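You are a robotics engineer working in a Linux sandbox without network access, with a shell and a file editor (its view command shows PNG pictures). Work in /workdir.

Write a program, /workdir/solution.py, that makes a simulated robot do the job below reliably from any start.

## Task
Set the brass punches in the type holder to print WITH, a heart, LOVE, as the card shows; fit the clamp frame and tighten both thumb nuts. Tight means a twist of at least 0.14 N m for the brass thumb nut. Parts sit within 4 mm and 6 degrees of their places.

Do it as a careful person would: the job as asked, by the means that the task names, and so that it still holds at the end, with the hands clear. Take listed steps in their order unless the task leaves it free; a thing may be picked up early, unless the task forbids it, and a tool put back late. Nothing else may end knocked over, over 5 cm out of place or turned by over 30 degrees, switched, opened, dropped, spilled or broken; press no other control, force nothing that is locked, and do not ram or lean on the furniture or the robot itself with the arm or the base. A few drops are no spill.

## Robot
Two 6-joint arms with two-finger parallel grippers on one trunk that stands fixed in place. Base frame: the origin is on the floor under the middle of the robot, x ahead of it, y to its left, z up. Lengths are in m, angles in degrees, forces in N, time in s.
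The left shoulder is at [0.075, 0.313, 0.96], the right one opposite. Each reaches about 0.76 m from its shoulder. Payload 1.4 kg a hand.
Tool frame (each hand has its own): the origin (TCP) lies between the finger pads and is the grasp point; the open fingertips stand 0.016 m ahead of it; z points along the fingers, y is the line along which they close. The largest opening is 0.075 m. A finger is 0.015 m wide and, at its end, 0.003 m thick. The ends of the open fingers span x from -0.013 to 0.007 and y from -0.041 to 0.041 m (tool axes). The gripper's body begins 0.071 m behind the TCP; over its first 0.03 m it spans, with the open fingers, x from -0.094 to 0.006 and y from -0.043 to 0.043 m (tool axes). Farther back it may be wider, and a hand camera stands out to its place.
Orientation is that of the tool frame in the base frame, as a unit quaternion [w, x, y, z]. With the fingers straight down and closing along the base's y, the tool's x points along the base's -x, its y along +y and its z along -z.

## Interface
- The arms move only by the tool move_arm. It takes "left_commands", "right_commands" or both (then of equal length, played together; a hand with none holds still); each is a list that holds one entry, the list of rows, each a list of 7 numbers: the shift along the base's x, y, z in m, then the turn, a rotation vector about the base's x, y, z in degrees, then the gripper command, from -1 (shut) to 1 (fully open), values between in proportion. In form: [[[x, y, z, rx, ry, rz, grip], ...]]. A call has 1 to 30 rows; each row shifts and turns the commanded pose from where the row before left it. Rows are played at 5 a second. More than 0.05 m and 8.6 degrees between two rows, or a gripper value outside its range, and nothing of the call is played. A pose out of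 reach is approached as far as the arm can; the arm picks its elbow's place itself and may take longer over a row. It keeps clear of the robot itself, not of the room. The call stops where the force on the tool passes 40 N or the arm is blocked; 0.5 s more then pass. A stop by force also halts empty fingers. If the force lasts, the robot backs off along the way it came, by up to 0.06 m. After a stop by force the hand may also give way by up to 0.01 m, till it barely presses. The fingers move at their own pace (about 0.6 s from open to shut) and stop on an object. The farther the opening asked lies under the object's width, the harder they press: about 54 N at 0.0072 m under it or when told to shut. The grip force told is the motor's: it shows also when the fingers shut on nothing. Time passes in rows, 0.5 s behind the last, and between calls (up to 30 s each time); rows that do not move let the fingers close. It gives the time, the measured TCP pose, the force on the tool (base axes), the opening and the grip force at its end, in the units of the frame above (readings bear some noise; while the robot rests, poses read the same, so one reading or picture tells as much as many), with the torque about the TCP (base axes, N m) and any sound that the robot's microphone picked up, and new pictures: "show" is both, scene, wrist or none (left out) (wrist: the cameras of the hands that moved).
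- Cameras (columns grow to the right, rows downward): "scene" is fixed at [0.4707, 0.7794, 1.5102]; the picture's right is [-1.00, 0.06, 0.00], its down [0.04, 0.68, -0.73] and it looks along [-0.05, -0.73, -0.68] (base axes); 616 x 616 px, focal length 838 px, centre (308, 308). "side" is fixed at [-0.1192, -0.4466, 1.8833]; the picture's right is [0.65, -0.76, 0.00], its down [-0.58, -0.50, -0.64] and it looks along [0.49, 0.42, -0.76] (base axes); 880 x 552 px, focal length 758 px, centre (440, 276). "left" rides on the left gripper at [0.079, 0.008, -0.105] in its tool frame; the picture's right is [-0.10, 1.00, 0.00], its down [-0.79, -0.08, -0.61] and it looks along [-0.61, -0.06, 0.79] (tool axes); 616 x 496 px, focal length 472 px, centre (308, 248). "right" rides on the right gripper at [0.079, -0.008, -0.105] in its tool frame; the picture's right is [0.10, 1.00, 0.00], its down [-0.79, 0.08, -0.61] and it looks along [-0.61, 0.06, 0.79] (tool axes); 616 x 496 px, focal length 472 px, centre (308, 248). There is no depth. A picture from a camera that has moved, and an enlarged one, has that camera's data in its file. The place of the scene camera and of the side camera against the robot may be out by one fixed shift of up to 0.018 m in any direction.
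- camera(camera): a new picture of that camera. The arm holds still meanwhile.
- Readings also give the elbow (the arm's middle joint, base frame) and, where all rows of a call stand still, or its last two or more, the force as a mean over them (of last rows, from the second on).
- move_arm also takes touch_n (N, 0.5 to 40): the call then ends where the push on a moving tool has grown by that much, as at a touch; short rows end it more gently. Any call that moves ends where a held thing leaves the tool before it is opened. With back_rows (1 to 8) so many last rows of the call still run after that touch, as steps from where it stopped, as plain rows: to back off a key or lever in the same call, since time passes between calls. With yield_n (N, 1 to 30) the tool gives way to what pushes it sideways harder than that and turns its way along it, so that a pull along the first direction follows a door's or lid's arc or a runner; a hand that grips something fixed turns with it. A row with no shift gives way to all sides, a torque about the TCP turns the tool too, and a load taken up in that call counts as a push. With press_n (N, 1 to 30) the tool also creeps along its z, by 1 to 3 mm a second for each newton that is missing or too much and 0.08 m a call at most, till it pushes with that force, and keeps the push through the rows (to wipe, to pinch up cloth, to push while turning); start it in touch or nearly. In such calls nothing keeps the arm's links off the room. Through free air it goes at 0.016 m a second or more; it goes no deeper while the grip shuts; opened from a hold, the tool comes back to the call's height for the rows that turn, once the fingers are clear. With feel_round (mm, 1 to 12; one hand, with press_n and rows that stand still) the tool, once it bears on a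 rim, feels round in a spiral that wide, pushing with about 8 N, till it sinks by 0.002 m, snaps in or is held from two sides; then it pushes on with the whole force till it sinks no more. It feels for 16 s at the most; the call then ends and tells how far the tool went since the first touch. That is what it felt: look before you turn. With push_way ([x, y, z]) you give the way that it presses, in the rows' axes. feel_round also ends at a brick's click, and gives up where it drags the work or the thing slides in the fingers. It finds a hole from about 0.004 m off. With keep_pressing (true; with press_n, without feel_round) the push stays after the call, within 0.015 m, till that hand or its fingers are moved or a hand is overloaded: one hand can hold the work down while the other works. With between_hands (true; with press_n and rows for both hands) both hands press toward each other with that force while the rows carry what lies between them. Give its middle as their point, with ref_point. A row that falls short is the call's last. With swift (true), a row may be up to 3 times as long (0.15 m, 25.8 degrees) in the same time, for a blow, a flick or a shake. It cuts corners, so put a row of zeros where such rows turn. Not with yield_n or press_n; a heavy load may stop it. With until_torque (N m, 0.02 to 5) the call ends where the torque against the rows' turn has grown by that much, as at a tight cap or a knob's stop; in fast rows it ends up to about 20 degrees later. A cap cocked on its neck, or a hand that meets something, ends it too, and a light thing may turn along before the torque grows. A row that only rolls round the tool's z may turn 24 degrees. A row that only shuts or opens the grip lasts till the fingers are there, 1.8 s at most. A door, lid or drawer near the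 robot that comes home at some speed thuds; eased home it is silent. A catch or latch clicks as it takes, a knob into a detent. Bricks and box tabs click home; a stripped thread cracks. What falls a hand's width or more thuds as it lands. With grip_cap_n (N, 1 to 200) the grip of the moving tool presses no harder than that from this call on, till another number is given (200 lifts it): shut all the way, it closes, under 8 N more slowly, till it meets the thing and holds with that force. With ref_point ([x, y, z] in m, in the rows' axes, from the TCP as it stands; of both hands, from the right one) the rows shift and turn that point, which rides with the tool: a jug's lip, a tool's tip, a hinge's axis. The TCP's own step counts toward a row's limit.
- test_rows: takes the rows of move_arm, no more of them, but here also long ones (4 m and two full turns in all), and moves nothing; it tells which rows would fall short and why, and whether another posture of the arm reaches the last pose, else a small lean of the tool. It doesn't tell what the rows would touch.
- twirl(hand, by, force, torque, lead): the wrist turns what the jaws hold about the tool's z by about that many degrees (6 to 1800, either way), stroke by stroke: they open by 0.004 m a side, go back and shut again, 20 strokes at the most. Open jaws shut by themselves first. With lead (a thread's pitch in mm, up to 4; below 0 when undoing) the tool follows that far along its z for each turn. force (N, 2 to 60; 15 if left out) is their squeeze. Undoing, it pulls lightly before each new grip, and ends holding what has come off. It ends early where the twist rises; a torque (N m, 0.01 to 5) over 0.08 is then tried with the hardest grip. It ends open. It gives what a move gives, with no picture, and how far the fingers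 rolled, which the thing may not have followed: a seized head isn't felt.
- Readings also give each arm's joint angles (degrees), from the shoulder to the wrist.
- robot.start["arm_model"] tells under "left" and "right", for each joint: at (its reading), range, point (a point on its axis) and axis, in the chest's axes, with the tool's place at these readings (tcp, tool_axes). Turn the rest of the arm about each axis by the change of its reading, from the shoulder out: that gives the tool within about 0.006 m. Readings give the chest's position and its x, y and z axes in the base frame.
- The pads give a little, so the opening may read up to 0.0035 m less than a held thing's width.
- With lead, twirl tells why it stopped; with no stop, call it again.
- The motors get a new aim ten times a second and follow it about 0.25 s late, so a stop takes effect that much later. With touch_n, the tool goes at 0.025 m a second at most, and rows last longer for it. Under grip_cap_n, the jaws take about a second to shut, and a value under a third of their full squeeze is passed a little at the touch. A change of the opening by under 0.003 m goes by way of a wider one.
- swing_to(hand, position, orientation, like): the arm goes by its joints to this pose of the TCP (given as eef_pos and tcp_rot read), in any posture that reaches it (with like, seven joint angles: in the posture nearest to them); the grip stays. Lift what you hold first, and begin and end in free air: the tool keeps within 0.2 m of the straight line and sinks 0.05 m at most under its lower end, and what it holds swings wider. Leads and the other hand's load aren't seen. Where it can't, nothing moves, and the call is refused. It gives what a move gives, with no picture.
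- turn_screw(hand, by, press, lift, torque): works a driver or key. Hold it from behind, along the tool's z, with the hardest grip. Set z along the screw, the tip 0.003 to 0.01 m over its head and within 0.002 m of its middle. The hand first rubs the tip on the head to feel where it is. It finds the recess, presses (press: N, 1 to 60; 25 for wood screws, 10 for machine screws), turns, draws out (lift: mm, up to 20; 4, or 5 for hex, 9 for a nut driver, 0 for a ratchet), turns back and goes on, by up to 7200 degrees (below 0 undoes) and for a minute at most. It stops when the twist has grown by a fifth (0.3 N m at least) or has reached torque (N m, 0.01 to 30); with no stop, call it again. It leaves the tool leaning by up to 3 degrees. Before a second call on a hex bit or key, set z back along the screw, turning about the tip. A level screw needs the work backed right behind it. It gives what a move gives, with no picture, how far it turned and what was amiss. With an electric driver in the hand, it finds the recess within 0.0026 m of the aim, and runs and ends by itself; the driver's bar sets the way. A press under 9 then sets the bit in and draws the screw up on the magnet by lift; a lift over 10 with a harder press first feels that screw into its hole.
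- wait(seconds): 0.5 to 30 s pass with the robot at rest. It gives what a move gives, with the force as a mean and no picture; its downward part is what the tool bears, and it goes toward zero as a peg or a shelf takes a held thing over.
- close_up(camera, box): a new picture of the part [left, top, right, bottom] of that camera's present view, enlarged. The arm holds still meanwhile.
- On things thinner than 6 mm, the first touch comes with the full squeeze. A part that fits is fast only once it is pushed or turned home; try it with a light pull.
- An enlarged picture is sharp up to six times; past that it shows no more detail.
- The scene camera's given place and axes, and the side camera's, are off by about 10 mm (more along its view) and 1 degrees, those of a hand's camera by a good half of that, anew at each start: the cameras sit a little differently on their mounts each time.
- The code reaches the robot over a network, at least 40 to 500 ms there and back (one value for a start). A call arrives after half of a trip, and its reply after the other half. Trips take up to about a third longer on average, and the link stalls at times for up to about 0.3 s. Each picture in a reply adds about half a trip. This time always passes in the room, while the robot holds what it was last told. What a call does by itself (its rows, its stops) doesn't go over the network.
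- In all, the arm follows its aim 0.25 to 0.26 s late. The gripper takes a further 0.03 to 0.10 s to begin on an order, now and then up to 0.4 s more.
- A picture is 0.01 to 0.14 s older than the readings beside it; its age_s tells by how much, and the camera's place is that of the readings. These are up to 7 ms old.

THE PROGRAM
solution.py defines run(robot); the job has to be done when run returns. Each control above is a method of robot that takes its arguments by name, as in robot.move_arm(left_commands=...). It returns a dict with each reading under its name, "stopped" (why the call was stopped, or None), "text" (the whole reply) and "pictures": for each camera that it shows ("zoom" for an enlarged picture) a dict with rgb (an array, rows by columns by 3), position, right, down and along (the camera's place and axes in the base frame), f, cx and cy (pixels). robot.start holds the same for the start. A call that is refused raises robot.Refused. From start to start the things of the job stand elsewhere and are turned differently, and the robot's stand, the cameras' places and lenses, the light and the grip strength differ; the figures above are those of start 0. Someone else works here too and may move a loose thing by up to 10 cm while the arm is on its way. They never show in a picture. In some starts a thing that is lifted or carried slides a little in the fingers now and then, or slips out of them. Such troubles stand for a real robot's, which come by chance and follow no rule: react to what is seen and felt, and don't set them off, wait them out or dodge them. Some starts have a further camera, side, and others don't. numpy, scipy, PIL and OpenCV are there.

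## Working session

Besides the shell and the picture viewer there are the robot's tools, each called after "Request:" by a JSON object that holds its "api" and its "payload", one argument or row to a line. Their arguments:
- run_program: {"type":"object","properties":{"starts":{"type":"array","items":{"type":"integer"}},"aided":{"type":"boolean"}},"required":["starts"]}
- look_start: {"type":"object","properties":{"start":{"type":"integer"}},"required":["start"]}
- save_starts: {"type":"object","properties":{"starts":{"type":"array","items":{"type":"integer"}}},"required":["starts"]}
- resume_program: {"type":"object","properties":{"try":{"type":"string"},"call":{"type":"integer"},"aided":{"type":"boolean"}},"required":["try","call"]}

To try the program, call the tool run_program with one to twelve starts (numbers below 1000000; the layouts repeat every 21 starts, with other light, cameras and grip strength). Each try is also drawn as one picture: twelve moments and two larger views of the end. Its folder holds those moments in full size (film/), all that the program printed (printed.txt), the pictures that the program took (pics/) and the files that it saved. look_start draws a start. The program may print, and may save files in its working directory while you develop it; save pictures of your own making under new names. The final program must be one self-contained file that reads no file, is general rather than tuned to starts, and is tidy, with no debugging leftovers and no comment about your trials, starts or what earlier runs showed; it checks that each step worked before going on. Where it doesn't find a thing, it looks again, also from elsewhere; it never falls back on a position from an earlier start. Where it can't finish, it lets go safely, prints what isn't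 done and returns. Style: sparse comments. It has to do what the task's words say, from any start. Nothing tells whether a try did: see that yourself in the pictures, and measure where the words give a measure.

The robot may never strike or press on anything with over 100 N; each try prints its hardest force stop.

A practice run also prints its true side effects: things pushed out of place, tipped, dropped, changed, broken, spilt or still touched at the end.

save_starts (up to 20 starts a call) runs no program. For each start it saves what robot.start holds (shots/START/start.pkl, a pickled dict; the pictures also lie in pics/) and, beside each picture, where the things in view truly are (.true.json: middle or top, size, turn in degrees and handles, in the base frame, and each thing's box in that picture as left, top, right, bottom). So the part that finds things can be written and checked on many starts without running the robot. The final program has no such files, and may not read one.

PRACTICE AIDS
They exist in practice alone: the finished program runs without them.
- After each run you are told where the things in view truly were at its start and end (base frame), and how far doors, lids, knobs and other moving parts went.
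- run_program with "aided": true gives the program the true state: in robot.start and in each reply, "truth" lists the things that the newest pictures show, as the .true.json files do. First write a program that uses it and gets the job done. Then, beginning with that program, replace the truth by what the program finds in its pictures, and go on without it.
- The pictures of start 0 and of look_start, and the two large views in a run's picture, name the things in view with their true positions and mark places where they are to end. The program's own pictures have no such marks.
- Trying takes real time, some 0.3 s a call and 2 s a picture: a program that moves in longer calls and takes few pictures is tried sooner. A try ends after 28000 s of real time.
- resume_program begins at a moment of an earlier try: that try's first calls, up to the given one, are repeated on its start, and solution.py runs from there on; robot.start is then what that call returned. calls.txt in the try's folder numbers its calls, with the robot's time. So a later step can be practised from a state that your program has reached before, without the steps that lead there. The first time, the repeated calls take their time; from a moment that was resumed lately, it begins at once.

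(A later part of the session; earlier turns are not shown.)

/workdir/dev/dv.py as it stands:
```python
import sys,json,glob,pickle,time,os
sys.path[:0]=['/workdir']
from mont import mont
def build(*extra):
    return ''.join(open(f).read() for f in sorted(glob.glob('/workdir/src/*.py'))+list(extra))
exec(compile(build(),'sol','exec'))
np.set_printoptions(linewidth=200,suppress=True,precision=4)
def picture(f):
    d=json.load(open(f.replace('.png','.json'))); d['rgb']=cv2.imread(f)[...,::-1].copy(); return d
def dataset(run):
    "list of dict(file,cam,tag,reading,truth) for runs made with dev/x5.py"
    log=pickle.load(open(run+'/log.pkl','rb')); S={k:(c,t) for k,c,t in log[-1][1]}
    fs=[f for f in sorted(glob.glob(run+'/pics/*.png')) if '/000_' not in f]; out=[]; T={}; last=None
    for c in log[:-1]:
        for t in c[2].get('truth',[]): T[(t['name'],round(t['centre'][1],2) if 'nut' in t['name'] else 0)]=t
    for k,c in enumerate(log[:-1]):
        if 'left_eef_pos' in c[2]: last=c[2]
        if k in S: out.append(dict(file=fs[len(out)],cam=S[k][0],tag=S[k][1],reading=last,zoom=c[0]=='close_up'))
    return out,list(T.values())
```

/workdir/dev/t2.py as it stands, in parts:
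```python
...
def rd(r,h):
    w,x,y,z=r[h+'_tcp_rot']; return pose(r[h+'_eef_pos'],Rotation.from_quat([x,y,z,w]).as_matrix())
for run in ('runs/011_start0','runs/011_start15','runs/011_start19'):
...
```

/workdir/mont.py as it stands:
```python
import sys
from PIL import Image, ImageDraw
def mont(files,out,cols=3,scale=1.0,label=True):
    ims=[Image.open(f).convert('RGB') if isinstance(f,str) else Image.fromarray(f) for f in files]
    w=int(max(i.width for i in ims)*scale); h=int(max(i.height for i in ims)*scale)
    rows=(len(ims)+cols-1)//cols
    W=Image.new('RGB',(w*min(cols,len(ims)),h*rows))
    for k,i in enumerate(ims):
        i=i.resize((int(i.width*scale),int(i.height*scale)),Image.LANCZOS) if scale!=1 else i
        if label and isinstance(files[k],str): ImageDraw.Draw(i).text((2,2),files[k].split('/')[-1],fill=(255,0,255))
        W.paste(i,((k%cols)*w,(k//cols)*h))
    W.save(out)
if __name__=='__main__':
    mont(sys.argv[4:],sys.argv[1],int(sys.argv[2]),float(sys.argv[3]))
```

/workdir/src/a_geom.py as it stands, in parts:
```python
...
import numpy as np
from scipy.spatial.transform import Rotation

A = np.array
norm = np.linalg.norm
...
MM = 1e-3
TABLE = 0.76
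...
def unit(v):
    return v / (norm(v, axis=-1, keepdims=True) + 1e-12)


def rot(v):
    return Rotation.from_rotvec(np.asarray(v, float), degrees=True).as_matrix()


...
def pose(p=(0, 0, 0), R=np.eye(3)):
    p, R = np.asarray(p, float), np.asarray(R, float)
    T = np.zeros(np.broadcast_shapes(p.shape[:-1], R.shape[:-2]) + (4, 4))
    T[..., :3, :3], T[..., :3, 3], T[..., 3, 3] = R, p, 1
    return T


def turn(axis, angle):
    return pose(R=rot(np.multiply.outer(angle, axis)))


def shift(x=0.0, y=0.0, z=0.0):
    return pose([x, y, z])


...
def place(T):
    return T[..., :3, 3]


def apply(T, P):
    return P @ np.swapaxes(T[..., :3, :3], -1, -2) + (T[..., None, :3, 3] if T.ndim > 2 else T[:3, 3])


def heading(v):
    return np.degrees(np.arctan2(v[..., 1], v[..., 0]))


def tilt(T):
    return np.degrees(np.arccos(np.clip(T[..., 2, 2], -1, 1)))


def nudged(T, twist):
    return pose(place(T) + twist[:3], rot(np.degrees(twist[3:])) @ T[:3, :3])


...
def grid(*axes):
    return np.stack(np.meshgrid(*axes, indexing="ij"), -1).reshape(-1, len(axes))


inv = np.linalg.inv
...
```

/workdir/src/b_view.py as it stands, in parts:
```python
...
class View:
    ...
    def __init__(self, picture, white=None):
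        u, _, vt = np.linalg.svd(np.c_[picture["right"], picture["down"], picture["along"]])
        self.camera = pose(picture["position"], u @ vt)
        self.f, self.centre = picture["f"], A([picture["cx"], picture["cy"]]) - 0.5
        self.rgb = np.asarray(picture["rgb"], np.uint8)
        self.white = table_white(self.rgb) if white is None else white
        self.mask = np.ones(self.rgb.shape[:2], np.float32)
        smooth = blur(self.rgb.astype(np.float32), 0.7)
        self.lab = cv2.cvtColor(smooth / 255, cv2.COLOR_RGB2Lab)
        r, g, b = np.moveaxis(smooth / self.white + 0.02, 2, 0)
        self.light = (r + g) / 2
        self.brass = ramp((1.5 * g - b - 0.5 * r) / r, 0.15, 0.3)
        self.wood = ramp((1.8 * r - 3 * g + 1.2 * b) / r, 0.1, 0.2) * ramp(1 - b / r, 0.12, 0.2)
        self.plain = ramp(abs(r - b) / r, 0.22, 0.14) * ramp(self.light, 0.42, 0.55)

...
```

View /workdir/v/a.png

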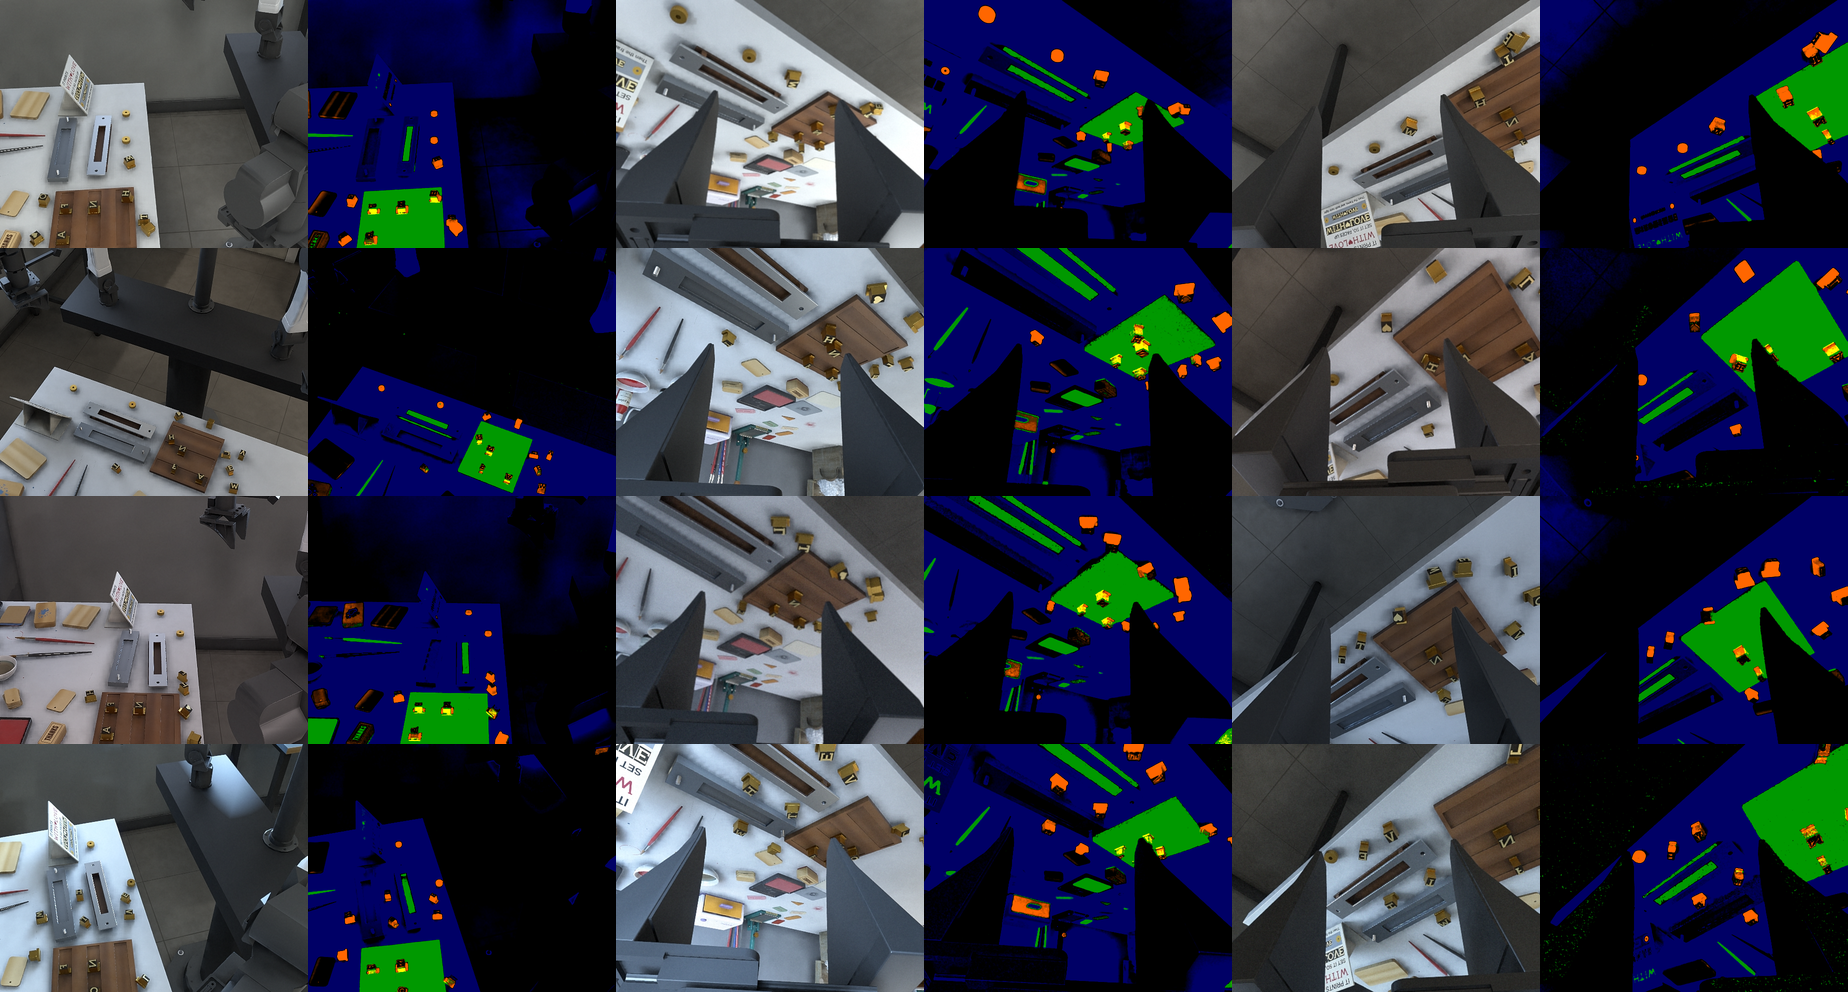

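```bash
cd /workdir && python - <<'E'
s=open('src/a_geom.py').read()
s=s.replace("from scipy.spatial.transform import Rotation","from scipy.spatial import ConvexHull\nfrom scipy.spatial.transform import Rotation")
open('src/a_geom.py','w').write(s)
E
cat > src/b_shapes.py <<'E'
# ---------------------------------------------------------------- shapes (given in mm)

def path(points):
    points = np.asarray(points, float)
    return np.stack([points[:-1], points[1:]], 1)


def loop(points):
    return path(np.r_[points, points[:1]])


def rim(a, b, z):
    return loop([(-a, -b, z), (a, -b, z), (a, b, z), (-a, b, z)])


def uprights(a, b, low, high):
    return grid([-a, a], [-b, b], [low, high]).reshape(4, 2, 3)


def block(a, b, low, high):
    return np.r_[rim(a, b, low), rim(a, b, high), uprights(a, b, low, high)]


def circle(x, radius, z, count=16):
    angles = np.arange(count) * 2 * np.pi / count
    return np.c_[x + radius * np.cos(angles), radius * np.sin(angles), np.full(count, z)]


def drum(x, radius, low, high):
    return np.r_[circle(x, radius, low, 10), circle(x, radius, high, 10)]


def dotted(lines, step):
    """Points along the lines, each with the piece of line that it stands for."""
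    counts = np.maximum(1, (norm(lines[:, 1] - lines[:, 0], axis=1) / step).round().astype(int))
    pieces = np.repeat((lines[:, 1] - lines[:, 0]) / counts[:, None], counts, 0)
    along = np.concatenate([np.arange(n) + 0.5 for n in counts])
    return (np.repeat(lines[:, 0], counts, 0) + along[:, None] * pieces) * MM, pieces * MM


class Shape:
    """Convex solids, and the edges that show in a picture. Drums are (x, radius, low, high)."""

    def __init__(self, solids, lines=(), step=1.0, drums=(), colour=None, glyph=None):
        self.solids = [np.asarray(s, float) * MM for s in solids]
        self.corners = np.concatenate(self.solids)
        self.middle = (self.corners.min(0) + self.corners.max(0)) / 2
        self.radius = norm(self.corners - self.middle, axis=1).max()
        faces = [np.unique(ConvexHull(s).equations.round(6), axis=0) for s in self.solids]
        self.planes = A([np.resize(f, (max(map(len, faces)), 4)) for f in faces])
        self.drums, self.colour, self.glyph = drums, colour, glyph
        if len(lines):
            self.dots = dotted(np.concatenate(lines), step)
        if glyph:
            self.glyph_dots = dotted(np.concatenate([loop(np.c_[g, np.full(len(g), 24)]) for g in glyph]), step)

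    def distance(self, P):
        return (P @ self.planes[..., :3].reshape(-1, 3).T + self.planes[..., 3].ravel()).reshape(
            P.shape[:-1] + self.planes.shape[:2]).max(-1).min(-1)

    def hides(self, P, eye, margin=-1e-4):
        at_point = self.planes[..., :3] @ P.T + self.planes[..., 3:] - margin
        slope = (self.planes[..., :3] @ eye + self.planes[..., 3] - margin)[..., None] - at_point
        cross = -at_point / np.where(abs(slope) < 1e-9, 1e-9, slope)
        enter, leave = np.where(slope < 0, cross, 0).max(1), np.where(slope < 0, 1, cross).min(1)
        return (enter < leave).any(0)

    def faces(self, eye):
        return self.glyph is not None and unit(eye - 0.024 * Z)[2] > 0.3

    def edges(self, eye, letter=True):
        """Edge points in sight of the eye, their pieces, and whether the pale side is known to be on their left."""
        parts = [self.dots]
        for x, radius, low, high in self.drums:
            angles = np.radians(heading(eye - x * MM * X) + np.linspace(-90, 90, 9))
            foot = np.c_[x + radius * np.cos(angles), radius * np.sin(angles), np.full(9, low)]
            parts.append(dotted(path(np.r_[foot[:1] + (high - low) * Z, foot, foot[-1:] + (high - low) * Z]), 1.0))
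        plain = sum(len(p) for p, _ in parts)
        if letter and self.faces(eye):
            parts.append(self.glyph_dots)
        P, pieces = map(np.concatenate, zip(*parts))
        seen = ~self.hides(P, eye)
        return P[seen], pieces[seen], (np.arange(len(P)) >= plain)[seen]


def outline_of(text, mirrored=False):
    points = A(text.split(), float).reshape(-1, 2) / 10
    return np.r_[points, (points * [-1, 1])[points[:, 0] > 0][::-1]] if mirrored else points


def punch(width, outer, *holes):
    a = width / 2
    glyph = [g if (cv2.contourArea(np.float32(g), True) > 0) == (g is outer) else g[::-1] for g in (outer, *holes)]
    shoulder = path([(-a, 9, 6), (-a, 13, 6), (a, 13, 6), (a, 9, 6), (-a, 9, 6)])
    return Shape([grid([-a, a], [-13, 13], [0, 6]), grid([-a, a], [-9, 9], [0, 22])],
                 [rim(a, 13, 0), uprights(a, 13, 0, 6), shoulder, shoulder * [1, -1, 1], uprights(a, 9, 6, 22),
                  rim(a, 9, 22)], colour="brass", glyph=glyph)


E_HEAD = ("24 -11 -30 -11 -30 11 24 11 24 49 -40 49 -40 32 -56 32 -56 71 59 71 59 57 48 57 48 -57 59 -57 59 -71 ")
PUNCHES = {
    "W": punch(21.5, outline_of("0 44 11 44 40 -31 66 57 59 57 59 71 104 71 104 57 90 57 52 -71 29 -71 0 6", True)),
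    "I": punch(9, outline_of("32 71 32 57 12 57 12 -57 32 -57 32 -71", True)),
    "T": punch(14, outline_of("61 71 61 32 45 32 45 49 12 49 12 -57 30 -57 30 -71", True)),
    "H": punch(16.5, outline_of("39 11 39 57 28 57 28 71 74 71 74 57 63 57 63 -57 74 -57 74 -71 28 -71 28 -57 "
                                "39 -57 39 -11", True)),
    "heart": punch(15.8, outline_of("0 40 12 53 33 60 52 53 63 39 66 24 58 2 13 -41 0 -60", True)),
    "L": punch(12, outline_of("54 71 54 57 44 57 44 -57 54 -57 54 -71 -51 -71 -51 -32 -35 -32 -35 -49 19 -49 "
                              "19 57 8 57 8 71")),
    "O": punch(17.5, circle(0, 1, 0, 24)[:, :2] * [7.5, 7.2], circle(0, 1, 0, 24)[:, :2] * [4.9, 5.1]),
    "V": punch(15, outline_of("0 -34 31 57 26 57 26 71 71 71 71 57 57 57 12 -71", True)),
    "E": punch(13, outline_of(E_HEAD + "-56 -71 -56 -32 -40 -32 -40 -49 24 -49")),
    "F": punch(12.5, outline_of(E_HEAD + "13 -71 13 -57 24 -57") - [0.2, 0]),
    "A": punch(18, outline_of("10 71 72 -57 87 -57 87 -71 44 -71 44 -57 47 -57 36 -35", True),
               outline_of("0 43 26 -13", True)),
    "N": punch(19.5, outline_of("-90 71 -44 71 -44 57 -56 57 -56 -41 52 71 77 71 77 -57 90 -57 90 -71 44 -71 44 -57 "
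                                "56 -57 56 41 -52 -71 -77 -71 -77 57 -90 57")),
}
ROW = ["W", "I", "T", "H", "heart", "L", "O", "V", "E"]
STUD, POCKET_END, POCKET_FLOOR, HOLDER_TOP, STUD_TOP = 100.2, 68.5, 8.8, 14.2, 29.0


def walls(a, b, inner_a, inner_b, low, high):
    return [grid(x, y, [low, high]) for s in (-1, 1)
            for x, y in (([-a, a], [s * inner_b, s * b]), ([s * inner_a, s * a], [-b, b]))]


HOLDER = Shape([grid([-113, 113], [-24, 24], [0, POCKET_FLOOR]), *walls(113, 24, POCKET_END, 13.5, 0, HOLDER_TOP),
                *[drum(x, 3, 0, STUD_TOP) for x in (-STUD, STUD)]],
               [block(113, 24, 0, HOLDER_TOP), block(POCKET_END, 13.5, POCKET_FLOOR, HOLDER_TOP),
                *[loop(circle(x, 1.9, STUD_TOP, 10)) for x in (-STUD, STUD)]],
               1.5, [(x, 3, HOLDER_TOP, STUD_TOP - 1.4) for x in (-STUD, STUD)])
FRAME = Shape(walls(113, 22, 70.5, 10.2, 0, 4),
              [block(113, 22, 0, 4), block(70.5, 10.2, 0, 4), *[loop(circle(x, 3.7, 4)) for x in (-STUD, STUD)]], 1.5)
REST = Shape([grid([-90, 90], [-24, 24], [0, 12])])
NUT = Shape([drum(0, 10.9, 0, 11)], [loop(circle(0, 10.9, 11, 32)), loop(circle(0, 3.2, 11))], 1.0,
            [(0, 10.9, 0, 11)], "brass")
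BOARD = Shape([grid([-82, 82], [-90, 90], [0, 11])], [block(82, 90, 0, 11)], 3.0, colour="wood")
CARD = Shape([np.r_[grid([-75, 75], [-42, 42], [0]), grid([-75, 75], [0], [109])]],
             [loop([(-75, y, 0), (75, y, 0), (75, 0, 109), (-75, 0, 109)]) for y in (-42, 42)], 3.0)


def width_of(shape):
    return np.ptp(shape.corners[:, 0])


E
git init -q . 2>/dev/null; mv src/b_view.py /tmp/b_view_old.py
cat > src/c_view.py <<'E'
# ---------------------------------------------------------------- pictures

def sample(image, uv, border=cv2.BORDER_REPLICATE):
    uv = uv.astype(np.float32)
    return cv2.remap(image, uv[..., 0], uv[..., 1], cv2.INTER_LINEAR, borderMode=border)


def blur(image, sigma):
    return cv2.GaussianBlur(image, (0, 0), sigma)


def ramp(value, low, high):
    return np.clip((value - low) / (high - low), 0, 1)


def table_white(rgb):
    pixels = rgb[::3, ::3].reshape(-1, 3).astype(np.float32)
    pale = pixels[np.ptp(pixels, axis=1) <= np.maximum(0.35 * pixels.max(1), np.ptp(pixels, axis=1).min())]
    return np.median(pale[pale.sum(1) >= np.percentile(pale.sum(1), 75)], 0) + 1


def camera_of(picture):
    u, _, vt = np.linalg.svd(np.c_[picture["right"], picture["down"], picture["along"]])
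    return pose(picture["position"], u @ vt)


def paint(image, points, value=1):
    cv2.fillConvexPoly(image, cv2.convexHull((np.clip(points, -2e3, 2e3) * 8).astype(np.int32)), value, shift=3)


class Thing:
    def __init__(self, shape, T, name=None):
        self.shape, self.T, self.name = shape, T, name

    @property
    def middle(self):
        return apply(self.T, self.shape.middle)

    def distance(self, P):
        return self.shape.distance(apply(inv(self.T), P))


class View:
    """A picture, the pose of its camera, and the known things that may stand in the way."""

    def __init__(self, picture, camera, white, hand=None):
        self.camera, self.white, self.hand, self.things = camera, white, hand, []
        self.f, self.centre = picture["f"], A([picture["cx"], picture["cy"]]) - 0.5
        self.rgb = np.asarray(picture["rgb"], np.uint8)
        smooth = blur(self.rgb.astype(np.float32), 0.7)
        self.lab = cv2.cvtColor(smooth / 255, cv2.COLOR_RGB2Lab)
        r, g, b = np.moveaxis(smooth / white + 0.02, 2, 0)
        strength, hue = 1 - b / r, (g - b) / np.maximum(r - b, 0.02)
        self.light = (r + g) / 2
        self.brass = np.maximum(ramp(strength, 0.36, 0.5) * ramp(hue, 0.52, 0.6),
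                                ramp(strength, 0.74, 0.82) * ramp(hue, 0.38, 0.46))
        self.wood = ramp((1.8 * r - 3 * g + 1.2 * b) / r, 0.1, 0.2) * ramp(strength, 0.12, 0.2)
        self.plain = ramp(abs(strength), 0.22, 0.14) * ramp(self.light, 0.42, 0.55)
        self.mask = 1 - self.outline([hand] if hand else [], 4)

    @property
    def eye(self):
        return place(self.camera)

    def project(self, P):
        d = (P - self.eye) @ self.camera[:3, :3]
        return self.centre + self.f * d[..., :2] / np.maximum(d[..., 2:], 1e-3)

    def on_plane(self, uv, z):
        ray = np.concatenate([(uv - self.centre) / self.f, np.ones(uv.shape[:-1] + (1,))], -1) @ self.camera[:3, :3].T
        return self.eye + ray * (z - self.eye[2]) / np.minimum(ray[..., 2:], -1e-3)

    def scale(self, p):
        return self.f / norm(p - self.eye, axis=-1)

    def inside(self, P, border=3):
        uv = self.project(P)
        return ((uv > border) & (uv < A(self.rgb.shape[1::-1]) - 1 - border)).all(-1)

    def shows(self, P, but=None):
        seen = self.inside(P)
        for thing in self.things + [self.hand] * bool(self.hand):
            gap = norm(np.cross(unit(P - self.eye), thing.middle - self.eye), axis=-1).min(initial=1)
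            if thing is not but and gap < thing.shape.radius:
                back = inv(thing.T)
                margin = 8e-4 if thing is self.hand else -3e-4
                seen &= ~thing.shape.hides(apply(back, P), apply(back, self.eye), margin)
        return seen

    def outline(self, things, margin=0):
        image = np.zeros(self.rgb.shape[:2], np.float32)
        for thing in things:
            for solid in thing.shape.solids:
                paint(image, self.project(apply(thing.T, solid)))
        return cv2.dilate(image, np.ones((2 * margin + 1,) * 2))

    def brass_spots(self, known=()):
        """Places where brass shows that none of the known things accounts for, the largest first."""
        rest = self.brass * self.mask * (1 - self.outline(known, int(0.003 * self.f / (self.eye[2] - TABLE))))
        found = cv2.morphologyEx((rest > 0.6).astype(np.uint8), cv2.MORPH_OPEN, np.ones((2, 2)))
        _, _, stats, middles = cv2.connectedComponentsWithStats(found)
        spots = self.on_plane(middles[1:], TABLE + 0.012)
        areas = stats[1:, 4] / self.scale(spots) ** 2
        near = (abs(spots[:, 0] - 0.5) < 0.32) & (abs(spots[:, 1]) < 0.65)
        return [spots[k] for k in np.argsort(-areas) if near[k] and 50e-6 < areas[k] < 4000e-6]


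def search(view, guesses, centre, radius, cell):
    """Slides each (shape, pose) over the level plane round the centre; gives (score, shape, pose), best first."""
    half = int(1.5 * max(shape.radius for shape, _ in guesses) / cell) + 2
    free = int(radius / cell)
    steps = np.arange(-half - free, half + free + 1) * cell
    uv = view.project(centre + np.dstack([*np.meshgrid(steps, steps), np.zeros((len(steps),) * 2)]))
    softness = max(0.3, 0.5 * cell * view.scale(centre))
    lab = blur(sample(blur(view.lab, softness), uv), 0.6)
    gx, gy = np.gradient(lab, axis=1), np.gradient(lab, axis=0)
    field = np.dstack([(gx * gx - gy * gy).sum(2), (2 * gx * gy).sum(2)]) / ((gx * gx + gy * gy).sum(2)[..., None] + 5)
    valid = sample(view.mask, uv, cv2.BORDER_CONSTANT)[..., None]
    colour = guesses[0][0].colour
    tint = sample(blur(getattr(view, colour), softness), uv) - 0.5 if colour else 0 * valid
    image = np.float32(np.dstack([blur(field * valid, 0.7), tint]) * valid)
    cells = lambda P: (view.on_plane(view.project(P), centre[2]) - centre)[:, :2] / cell + half
    results = []
    for shape, T in guesses:
        eye = apply(inv(T), view.eye)
        P, pieces, _ = shape.edges(eye, letter=False)
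        at = cells(apply(T, P))
        d = cells(apply(T, P + pieces)) - at
        template, area = np.zeros((2 * half + 1,) * 2 + (3,), np.float32), np.zeros((2 * half + 1,) * 2, np.float32)
        u, v = np.clip(at.round().astype(int), 0, 2 * half).T
        across = np.c_[d[:, 1] ** 2 - d[:, 0] ** 2, -2 * d[:, 0] * d[:, 1], 0 * u]
        np.add.at(template, (v, u), across / (norm(d, axis=1)[:, None] + 1e-9))
        for solid in shape.solids if colour else ():
            paint(area, cells(apply(T, solid)))
        if shape.faces(eye):
            paint(area, cells(apply(T, shape.solids[1][1::2])), 0)
        template[..., 2] = area * 3 * cell / shape.radius
        match = cv2.matchTemplate(image, template, cv2.TM_CCORR)
        _, score, _, (u, v) = cv2.minMaxLoc(match)
        results.append((score * cell, shape, shift((u - free) * cell, (v - free) * cell) @ T))
    return sorted(results, key=lambda r: -r[0])


def nearest_edges(view, uv, across, pale_left, reach):
    """For each point, the offset in pixels to the likeliest edge across it, and how clear that edge is."""
    steps = np.arange(-reach - 2, reach + 3)
    along = across[:, ::-1] * [-1, 1]
    profile = sum(sample(view.lab, uv[:, None] + steps[:, None] * across[:, None] + k * along[:, None])
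                  for k in (-1.5, 0, 1.5)) / 3
    change = (profile[:, 2:] - profile[:, :-2]) / 2
    size = norm(change, axis=2) * ~(pale_left[:, None] & (change[..., 0] < 0))
    before, peak, after = size[:, :-2], size[:, 1:-1], size[:, 2:]
    merit = (peak >= before) * (peak > after) * peak / (peak + 2.5) * np.exp(-(steps[2:-2] / (0.85 * reach)) ** 2)
    best = np.arange(len(uv)), merit.argmax(1)
    a, b, c = before[best], peak[best], after[best]
    offset = steps[2:-2][best[1]] + np.clip(0.5 * (a - c) / np.minimum(a - 2 * b + c, -1e-6), -0.5, 0.5)
    return offset, (merit[best] > 0) * b * b / (b * b + 1.5 ** 2)


class Fit(Thing):
    """A shape fitted to the edges in a view, with the measures of how well it fits."""

    def __init__(self, view, shape, T, reach=0.002, but=None, stiffness=(1e4,) * 3 + (30,) * 3):
        super().__init__(shape, T)
        self.support = self.length = self.share = self.tint = self.letter = self.score = 0.0
        scale = view.scale(self.middle)
        first = max(4.0, reach * scale)
        for pixels in np.geomspace(first, 3, 3 + int(np.log2(first))).round().astype(int):
            P, pieces, pale_left = shape.edges(apply(inv(self.T), view.eye))
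            seen = view.shows(apply(self.T, P), but)
            if seen.sum() < 15:
                return
            P, pieces, pale_left = P[seen], pieces[seen], pale_left[seen]
            uv = view.project(apply(self.T, P))
            d = view.project(apply(self.T, P + pieces)) - uv
            across = unit(d[:, ::-1] * [1, -1])
            offset, clear = nearest_edges(view, uv, across, pale_left, pixels)
            aim = uv + offset[:, None] * across
            for _ in range(3):
                points = apply(self.T, P)
                miss = ((aim - view.project(points)) * across).sum(1)
                c = (points - view.eye) @ view.camera[:3, :3]
                pull = np.c_[across, -(across * c[:, :2]).sum(1) / c[:, 2]] * view.f / c[:, 2:] @ view.camera[:3, :3].T
                J = np.c_[pull, np.cross(points - place(self.T), pull)]
                weight = clear / (1 + (miss / max(0.7, 0.2 * pixels)) ** 2) ** 2
                normal = J.T @ (J * weight[:, None])
                self.T = nudged(self.T, np.linalg.solve(normal + np.diag(stiffness), J.T @ (weight * miss)))
        self.covariance = inv(normal / (1.2 + 1e-4 * scale) ** 2 + np.diag([1e2] * 3 + [4] * 3))
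        hit, lengths = clear * (abs(miss) < 1 + 5e-5 * scale), norm(d, axis=1) / scale
        self.length, self.share = hit @ lengths, seen.mean()
        self.support = self.length / lengths.sum()
        self.score = (hit - 0.35) @ lengths
        if shape.colour:
            self.weigh_colour(view, but)

    def weigh_colour(self, view, but):
        area = view.outline([self])
        if self.shape.faces(apply(inv(self.T), view.eye)):
            paint(area, view.project(apply(self.T, self.shape.solids[1][1::2])), 0)
            self.letter = read_letter(view, self, but)
        area *= view.mask
        self.tint = (getattr(view, self.shape.colour) * area).sum() / (area.sum() + 1)
        size = area.sum() / view.scale(self.middle) ** 2
        self.score += (self.tint - 0.5) * size * 3 / self.shape.radius + 0.15 * self.letter ** 3


def read_letter(view, thing, but=None, slack=0):
    """Correlation of a punch's face, as seen, with its letter."""
    cell, shape = 3e-4, thing.shape
    a, b = int(width_of(shape) / 2 / cell) - 1, int(0.0082 / cell)
    x, y = np.meshgrid(np.arange(-a - slack, a + slack + 1), np.arange(-b - slack, b + slack + 1))
    P = np.dstack([x * cell, y * cell, 0 * x + 0.024])
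    seen = np.float32(sample(view.light, view.project(apply(thing.T, P))))
    letter = np.zeros((2 * b + 1, 2 * a + 1), np.float32)
    cv2.fillPoly(letter, [np.int32(16 * (g * MM / cell + [a, b])) for g in shape.glyph], 1, shift=4)
    P = P[slack:2 * b + 1 + slack, slack:2 * a + 1 + slack]
    sight = P - apply(inv(thing.T), view.eye)
    on_dark = (abs((P - sight * 0.002 / sight[..., 2:])[..., :2]) < [a * cell, 0.0087]).all(-1)
    use = (on_dark | (letter > 0)) & view.shows(apply(thing.T, P.reshape(-1, 3)), but).reshape(letter.shape)
    if use.mean() < 0.4:
        return 0.0
    letter = blur(letter, max(1.0, 1 / (cell * view.scale(thing.middle))))
    return float(np.nan_to_num(cv2.matchTemplate(seen, letter, cv2.TM_CCOEFF_NORMED, mask=np.float32(use))).max())


def resting(shape, R, at):
    """The shape, so turned, with its lowest corner on the table and its middle over a place."""
    return pose([*(at - R @ shape.middle)[:2], TABLE - (shape.corners @ R.T)[:, 2].min()], R)


def punch_guesses(at, tilts, turns):
    return [(PUNCHES[k], resting(PUNCHES[k], rot(yaw * Z) @ rot(t), at))
            for k in "IEOW" for t in tilts for yaw in range(0, turns, 10)]


def name_punch(view, fit):
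    """Tries the letters, and so the widths, on a fitted punch."""
    options = [Thing(shape, fit.T @ turn(Z, flip), name) for name, shape in PUNCHES.items() for flip in (0, 180)]
    if fit.shape.faces(apply(inv(fit.T), view.eye)):
        options.sort(key=lambda o: -read_letter(view, o, slack=5))
    else:
        options = sorted(options[::2], key=lambda o: abs(width_of(o.shape) - width_of(fit.shape)))
    fits = [Fit(view, o.shape, o.T, 0.001) for o in options[:5]]
    return max(fits, key=lambda f: f.score)


def believable(fit):
    return (fit.letter > 0.75 and fit.support > 0.45) or (fit.support > 0.55 and fit.tint > 0.75 and fit.share > 0.5)


def recognise(view, at, radius=0.02):
    """The nut or punch that shows best near a place, or None."""
    nut = Fit(view, *search(view, [(NUT, resting(NUT, np.eye(3), at))], at, radius, MM)[0][1:])
    best = nut
    for tilts, turns in (([0 * X], 180), ([90 * Y, 104 * X, 30 * X, 30 * Y], 360), ([60 * X, 60 * Y, 15 * X], 360)):
        if best.letter > 0.8 or (best is nut and nut.support > 0.7 and nut.tint > 0.85):
            break
        fits = []
        for _, shape, T in search(view, punch_guesses(at, tilts, turns), at, radius, MM)[:12]:
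            bare = Fit(view, BLANKS[shape], T)
            fits.append((bare.score, shape, bare.T))
        for _, shape, T in sorted(fits, key=lambda f: -f[0])[:2]:
            best = max(best, name_punch(view, Thing(shape, T)), key=lambda f: f.score)
        if len(tilts) > 1 and believable(best):
            break
    return best


E
python - <<'E'
s=open('/workdir/src/c_view.py').read()
s=s.replace("bare = Fit(view, BLANKS[shape], T)","bare = Fit(view, shape, T, letter=False)")
s=s.replace("but=None, stiffness=","but=None, letter=True, stiffness=").replace("shape.edges(apply(inv(self.T), view.eye))\n            seen","shape.edges(apply(inv(self.T), view.eye), letter)\n            seen")
s=s.replace("self.weigh_colour(view, but)","self.weigh_colour(view, but, letter)").replace("def weigh_colour(self, view, but):","def weigh_colour(self, view, but, letter):").replace("self.letter = read_letter(view, self, but)","self.letter = letter and read_letter(view, self, but)")
open('/workdir/src/c_view.py','w').write(s)
E
cat >> dev/dv.py <<'E'
def rd(r,h):
    w,x,y,z=r[h+'_tcp_rot']; return pose(r[h+'_eef_pos'],Rotation.from_quat([x,y,z,w]).as_matrix())
NAME={v:k for k,v in PUNCHES.items()}; NAME.update({NUT:'nut',HOLDER:'holder',FRAME:'frame',BOARD:'board',CARD:'card',REST:'rest'})
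def draw(v,things,S=1,text=True):
    img=cv2.resize(v.rgb,None,fx=S,fy=S,interpolation=cv2.INTER_CUBIC)
    for t in things:
        if not hasattr(t.shape,'dots'): continue
        P=apply(t.T,t.shape.edges(apply(inv(t.T),v.eye))[0])
        for u in (v.project(P)+.5)*S-.5:
            if abs(u).max()<1e4: cv2.circle(img,(int(round(u[0])),int(round(u[1]))),1 if S*v.scale(t.middle)>3500 else 0,(255,0,255),-1)
        if text and hasattr(t,'support'):
            u=np.clip(v.project(t.middle)*S+[-60,-50],[0,20],[400*S,490*S]); cv2.putText(img,'%s %.2f %.2f %.2f'%(NAME.get(t.shape,''),t.support,t.tint,t.letter),(int(u[0]),int(u[1])),0,.8,(0,255,0),2)
    return img
E
cat > dev/t3.py <<'E'
from dv import *
ims=[]
for s in map(int,sys.argv[1:]):
    D,T=dataset(glob.glob('runs/01[01]_start%d'%s)[0])
    for d in D:
        p=picture(d['file'])
        if not d['zoom']: white=table_white(p['rgb']); continue
        if d['tag']=='bars': continue
        v=View(p,camera_of(p),white); sp=v.brass_spots()
        if not sp: continue
        at=min(sp,key=lambda q:norm(v.project(q)-[308,248])); t0=time.time(); f=recognise(v,at)
        tr=min([t for t in T if 'punch' in t['name'] or 'nut' in t['name']],key=lambda t:norm(v.project(A(t['centre']))-v.project(f.middle)))
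        print(s,d['file'][-12:-9],d['cam'][0],tr['name'][-12:],tr['tilt'],'->',NAME[f.shape],round(tilt(f.T)),'sup %.2f tint %.2f let %.2f sc %.3f sh %.2f px %.1f t %.1f'%(f.support,f.tint,f.letter,f.score,f.share,v.scale(at)/1e3,time.time()-t0),'' if believable(f) else 'NO')
        u=np.clip(v.project(f.middle).astype(int),[150,150],[466,346]); ims.append(draw(v,[f],text=False)[u[1]-150:u[1]+150,u[0]-150:u[0]+150])
mont(ims,'v/a.png',9,.7)
E
python dev/t3.py 0 10
```

```text
0 005 s tter i punch 90 -> I 91 sup 0.95 tint 0.96 let 0.98 sc 0.309 sh 1.00 px 4.1 t 1.8 
0 006 s tter h punch 9 -> H 10 sup 0.92 tint 0.85 let 0.96 sc 0.321 sh 1.00 px 4.1 t 0.4 
0 007 s heart punch 0 -> heart 0 sup 0.93 tint 0.82 let 0.98 sc 0.307 sh 1.00 px 4.1 t 0.4 
0 008 s tter t punch 0 -> T 1 sup 0.78 tint 0.94 let 0.96 sc 0.273 sh 1.00 px 4.1 t 0.4 
0 013 r tter w punch 0 -> W 2 sup 0.85 tint 0.83 let 0.96 sc 0.315 sh 1.00 px 5.6 t 0.4 
0 014 r ss thumb nut 0 -> nut 1 sup 0.68 tint 0.92 let 0.00 sc 0.086 sh 1.00 px 5.5 t 1.8 
0 018 r heart punch 0 -> I 3 sup 0.47 tint 0.82 let 0.74 sc 0.109 sh 1.00 px 4.4 t 2.8 NO
0 019 r tter o punch 0 -> O 2 sup 0.76 tint 0.95 let 0.93 sc 0.259 sh 1.00 px 4.4 t 0.4 
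0 020 r tter a punch 0 -> N 3 sup 0.70 tint 0.89 let 0.90 sc 0.248 sh 1.00 px 4.8 t 0.4 
0 034 l tter i punch 90 -> I 90 sup 0.86 tint 0.92 let 0.00 sc 0.116 sh 1.00 px 5.8 t 1.7 
0 035 l tter e punch 90 -> E 87 sup 0.90 tint 0.88 let 0.00 sc 0.139 sh 0.94 px 5.8 t 1.7 
0 036 l tter l punch 0 -> L 4 sup 0.87 tint 0.88 let 0.93 sc 0.261 sh 1.00 px 5.9 t 0.4 
0 037 l tter v punch 0 -> A 4 sup 0.57 tint 0.71 let 0.15 sc 0.070 sh 1.00 px 6.0 t 2.8 NO
0 038 l tter t punch 0 -> T 5 sup 0.60 tint 0.80 let 0.94 sc 0.210 sh 1.00 px 5.7 t 0.4 
0 039 l tter a punch 0 -> heart 4 sup 0.83 tint 0.92 let 0.97 sc 0.285 sh 1.00 px 5.6 t 0.4 
0 045 l tter h punch 9 -> H 10 sup 0.67 tint 0.49 let 0.91 sc 0.178 sh 0.59 px 5.8 t 0.4 
0 055 l tter i punch 90 -> I 90 sup 0.87 tint 0.94 let 0.00 sc 0.128 sh 1.00 px 7.3 t 1.6 
0 061 l tter t punch 0 -> T 3 sup 0.82 tint 0.73 let 0.95 sc 0.255 sh 1.00 px 7.2 t 0.4 
10 005 s tter t punch 0 -> L 1 sup 0.52 tint 0.54 let 0.76 sc 0.103 sh 1.00 px 4.1 t 1.7 
10 006 s tter o punch 104 -> O 105 sup 0.79 tint 0.87 let 0.00 sc 0.112 sh 1.00 px 3.9 t 1.6 
10 009 r ss thumb nut 0 -> nut 5 sup 0.70 tint 0.91 let 0.00 sc 0.099 sh 1.00 px 5.6 t 0.0 
10 012 r tter n punch 0 -> H 2 sup 0.66 tint 0.61 let 0.91 sc 0.213 sh 1.00 px 5.5 t 0.4 
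10 014 r ss thumb nut 0 -> nut 5 sup 0.65 tint 0.96 let 0.00 sc 0.088 sh 1.00 px 5.5 t 1.7 
10 015 r tter n punch 0 -> L 2 sup 0.53 tint 0.89 let 0.39 sc 0.086 sh 1.00 px 5.4 t 2.7 NO
10 018 r tter t punch 0 -> T 2 sup 0.83 tint 0.96 let 0.90 sc 0.262 sh 1.00 px 5.4 t 0.4 
10 019 r heart punch 0 -> heart 3 sup 0.88 tint 0.86 let 0.98 sc 0.324 sh 1.00 px 5.4 t 0.4 
10 030 r ss thumb nut 0 -> nut 3 sup 0.45 tint 0.96 let 0.00 sc 0.066 sh 1.00 px 7.1 t 2.7 NO
10 039 l tter w punch 0 -> W 3 sup 0.93 tint 0.77 let 0.94 sc 0.315 sh 1.00 px 5.8 t 0.4 
10 041 l tter i punch 0 -> I 3 sup 0.85 tint 0.95 let 0.95 sc 0.261 sh 1.00 px 5.7 t 0.4 
10 042 l tter l punch 0 -> L 3 sup 0.91 tint 0.72 let 0.94 sc 0.266 sh 1.00 px 5.7 t 0.4 
10 043 l tter v punch 0 -> W 3 sup 0.47 tint 0.45 let 0.44 sc 0.049 sh 1.00 px 5.7 t 3.0 NO
10 044 l tter e punch 0 -> E 3 sup 0.88 tint 0.84 let 0.94 sc 0.281 sh 1.00 px 5.7 t 0.4 
10 047 l tter o punch 104 -> H 106 sup 0.83 tint 0.97 let 0.00 sc 0.128 sh 1.00 px 5.6 t 1.7 
10 051 l tter f punch 0 -> L 1 sup 0.47 tint 0.78 let 0.54 sc 0.073 sh 1.00 px 5.7 t 2.9 NO
10 058 l tter a punch 0 -> A 2 sup 0.62 tint 0.76 let 0.84 sc 0.198 sh 1.00 px 5.8 t 2.9 
10 063 l tter o punch 104 -> O 105 sup 0.91 tint 0.84 let 0.00 sc 0.138 sh 1.00 px 7.0 t 1.7 
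```

View /workdir/v/a.png

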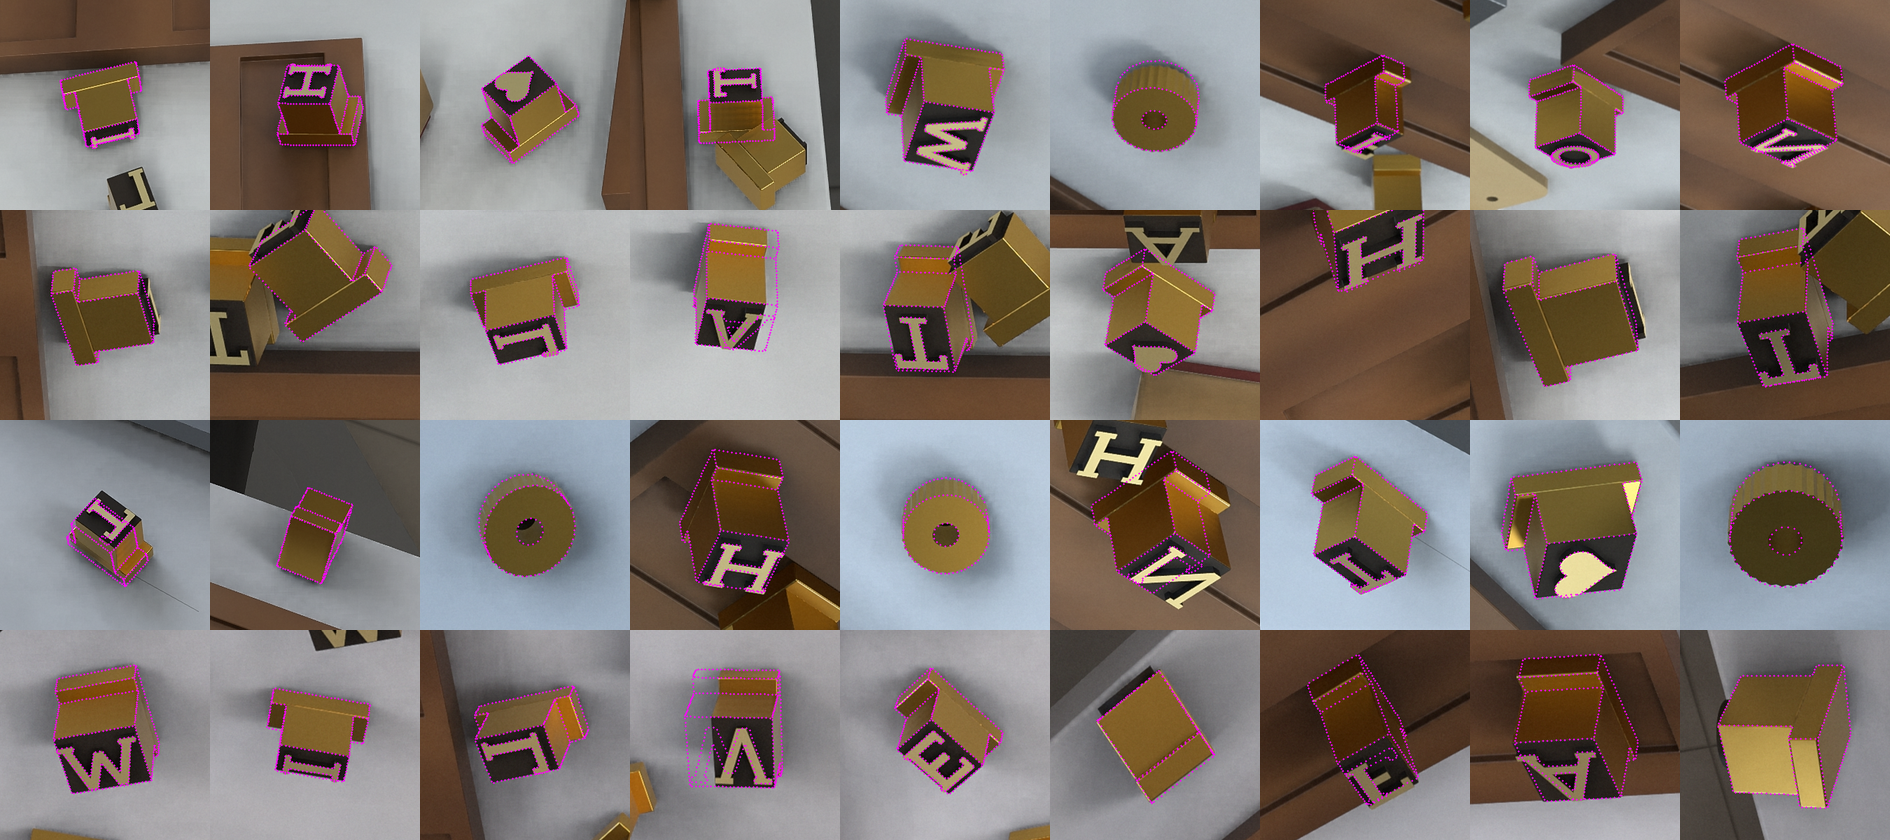

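```bash
cd /workdir && python - <<'E'
s=open('/workdir/src/c_view.py').read()
a=s.index("def read_letter"); b=s.index("def resting")
s=s[:a]+'''def read_letter(view, thing, but=None, slack=(0, 0)):
    """Correlation of a punch's face, as seen, with its letter, and the pose within the slack that gives it."""
    cell, shape = 3e-4, thing.shape
    half = A([width_of(shape) / 2 / cell - 1, 0.0082 / cell]).astype(int)
    face = lambda a, b: np.dstack(np.meshgrid(np.arange(-a, a + 1) * cell, np.arange(-b, b + 1) * cell, 0.024))
    seen = np.float32(sample(view.light, view.project(apply(thing.T, face(*half + slack)))))
    P = face(*half)
    letter = np.zeros(P.shape[:2], np.float32)
    cv2.fillPoly(letter, [np.int32(16 * (g * MM / cell + half)) for g in shape.glyph], 1, shift=4)
    sight = P - apply(inv(thing.T), view.eye)
    use = (abs((P - sight * 0.002 / sight[..., 2:])[..., :2]) < (half + [0, 2]) * cell).all(-1) | (letter > 0)
    use &= view.shows(apply(thing.T, P.reshape(-1, 3)), but).reshape(use.shape)
    if use.mean() < 0.4:
        return 0.0, thing.T
    letter = blur(letter, max(1.0, 1 / (cell * view.scale(thing.middle))))
    match = cv2.matchTemplate(seen, letter, cv2.TM_CCOEFF_NORMED, mask=np.float32(use))
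    _, best, _, at = cv2.minMaxLoc(np.nan_to_num(match, posinf=0))
    return best, thing.T @ shift(*(A(at) - slack) * cell)


'''+s[b:]
s=s.replace("letter and read_letter(view, self, but)","letter and read_letter(view, self, but)[0]")
a=s.index("def name_punch"); b=s.index("def believable")
s=s[:a]+'''def name_punch(view, fit):
    """Tries the letters, and so the widths, on a fitted punch."""
    if fit.shape.faces(apply(inv(fit.T), view.eye)):
        options = [(*read_letter(view, Thing(shape, fit.T @ turn(Z, flip)), slack=(14, 5)), shape)
                   for shape in PUNCHES.values() for flip in (0, 180)]
    else:
        options = [(-abs(width_of(shape) - width_of(fit.shape)), fit.T, shape) for shape in PUNCHES.values()]
    options.sort(key=lambda o: -o[0])
    return max((Fit(view, shape, T, 0.0012) for _, T, shape in options[:5]), key=lambda f: f.score)


'''+s[b:]
s=s.replace('for k in "IEOW" for t in tilts','for k in "ILTHNW" for t in tilts')
s=s.replace("(best is nut and nut.support > 0.7 and nut.tint > 0.85)","(best is nut and nut.support > 0.55 and nut.tint > 0.85)")
s=s.replace("    return best\n","    best.nut=nut.support,nut.tint\n    return best\n")
open('/workdir/src/c_view.py','w').write(s)
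s=open('/workdir/dev/t3.py').read()
s=s.replace("        print(s,","        good=believable(f) and (NAME[f.shape].lower() in tr['name'].split()) and f.support>.6\n        N.append(f.nut[0]*(f.shape is not NUT))\n        if good: continue\n        print(s,").replace("ims=[]","ims=[];N=[]")+"print(len(N),np.sort(N)[-5:])\n"
open('/workdir/dev/t3.py','w').write(s)
E
python dev/t3.py 0 10 2 4 7 13 15 17 19
```

```text
0 018 r heart punch 0 -> F 4 sup 0.48 tint 0.78 let 0.88 sc 0.154 sh 1.00 px 4.4 t 0.5 
0 020 r tter a punch 0 -> N 3 sup 0.76 tint 0.88 let 0.94 sc 0.286 sh 1.00 px 4.8 t 0.5 
0 039 l tter a punch 0 -> heart 4 sup 0.83 tint 0.92 let 0.97 sc 0.285 sh 1.00 px 5.6 t 0.5 
10 012 r tter n punch 0 -> H 2 sup 0.83 tint 0.61 let 0.95 sc 0.277 sh 1.00 px 5.5 t 0.5 
10 030 r ss thumb nut 0 -> nut 3 sup 0.45 tint 0.96 let 0.00 sc 0.066 sh 1.00 px 7.1 t 3.9 NO
10 047 l tter o punch 104 -> H 109 sup 0.84 tint 0.96 let 0.00 sc 0.117 sh 1.00 px 5.6 t 2.3 
10 051 l tter f punch 0 -> F 3 sup 0.48 tint 0.69 let 0.80 sc 0.129 sh 1.00 px 5.7 t 0.5 
2 049 l tter f punch 0 -> F 3 sup 0.37 tint 0.77 let 0.81 sc 0.102 sh 1.00 px 5.8 t 0.5 NO
4 006 s tter e punch 35 -> F 34 sup 0.76 tint 0.94 let 0.77 sc 0.189 sh 1.00 px 4.1 t 2.3 
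4 010 r ss thumb nut 0 -> nut 6 sup 0.56 tint 0.87 let 0.00 sc 0.074 sh 1.00 px 5.7 t 0.0 
4 015 r tter i punch 0 -> A 2 sup 0.74 tint 0.85 let 0.94 sc 0.261 sh 1.00 px 5.4 t 0.5 
4 022 r tter h punch 10 -> H 7 sup 0.48 tint 0.84 let 0.88 sc 0.175 sh 1.00 px 5.7 t 0.5 
7 005 s tter h punch 90 -> V 92 sup 0.95 tint 0.92 let 0.00 sc 0.145 sh 1.00 px 4.1 t 2.3 
7 037 r tter h punch 90 -> I 3 sup 0.16 tint 0.88 let 0.81 sc 0.070 sh 1.00 px 6.8 t 0.5 NO
7 059 l tter f punch 0 -> L 5 sup 0.44 tint 0.68 let 0.58 sc 0.059 sh 0.99 px 5.4 t 3.6 NO
7 067 l tter a punch 0 -> A 6 sup 0.59 tint 0.73 let 0.94 sc 0.220 sh 0.85 px 5.3 t 0.5 
13 006 s tter v punch 90 -> I 2 sup 0.92 tint 0.78 let 0.95 sc 0.250 sh 1.00 px 3.6 t 0.4 
15 020 r tter e punch 90 -> W 90 sup 0.81 tint 0.98 let 0.00 sc 0.169 sh 0.99 px 5.2 t 2.2 
15 022 r heart punch 32 -> heart 31 sup 0.50 tint 0.81 let 0.96 sc 0.192 sh 1.00 px 5.4 t 2.3 
15 024 r tter e punch 90 -> W 90 sup 0.81 tint 0.99 let 0.00 sc 0.170 sh 1.00 px 5.5 t 2.3 
15 051 l tter h punch 0 -> T 6 sup 0.69 tint 0.56 let 0.00 sc 0.037 sh 0.41 px 5.1 t 3.5 NO
15 059 l tter a punch 0 -> W 6 sup 0.52 tint 0.58 let 0.00 sc 0.041 sh 0.53 px 5.2 t 3.6 NO
17 012 r tter i punch 0 -> heart 3 sup 0.90 tint 0.77 let 0.97 sc 0.276 sh 0.97 px 5.7 t 0.5 
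17 015 r tter e punch 0 -> A 4 sup 0.75 tint 0.69 let 0.92 sc 0.240 sh 1.00 px 5.3 t 0.5 
17 018 r tter t punch 0 -> H 4 sup 0.88 tint 0.79 let 0.93 sc 0.282 sh 1.00 px 5.5 t 0.5 
17 019 r tter t punch 0 -> H 4 sup 0.88 tint 0.80 let 0.93 sc 0.281 sh 1.00 px 5.3 t 0.5 
17 020 r tter f punch 0 -> O 3 sup 0.87 tint 0.93 let 0.94 sc 0.268 sh 0.88 px 5.5 t 0.5 
17 021 r tter e punch 0 -> A 4 sup 0.76 tint 0.66 let 0.91 sc 0.228 sh 1.00 px 5.7 t 0.5 
17 049 l tter a punch 0 -> O 3 sup 0.82 tint 0.81 let 0.93 sc 0.288 sh 1.00 px 5.5 t 0.5 
19 007 s tter l punch 32 -> I 25 sup 0.58 tint 0.58 let 0.83 sc 0.139 sh 1.00 px 4.2 t 2.5 
19 022 r tter l punch 32 -> I 14 sup 0.31 tint 0.65 let 0.54 sc 0.030 sh 1.00 px 5.4 t 3.8 NO
19 034 r ss thumb nut 0 -> nut 2 sup 0.54 tint 0.93 let 0.00 sc 0.074 sh 1.00 px 7.2 t 3.7 NO
19 067 l tter l punch 32 -> I 25 sup 0.56 tint 0.61 let 0.82 sc 0.132 sh 1.00 px 6.8 t 2.4 
163 [0.3629 0.3864 0.3871 0.3893 0.6008]
```

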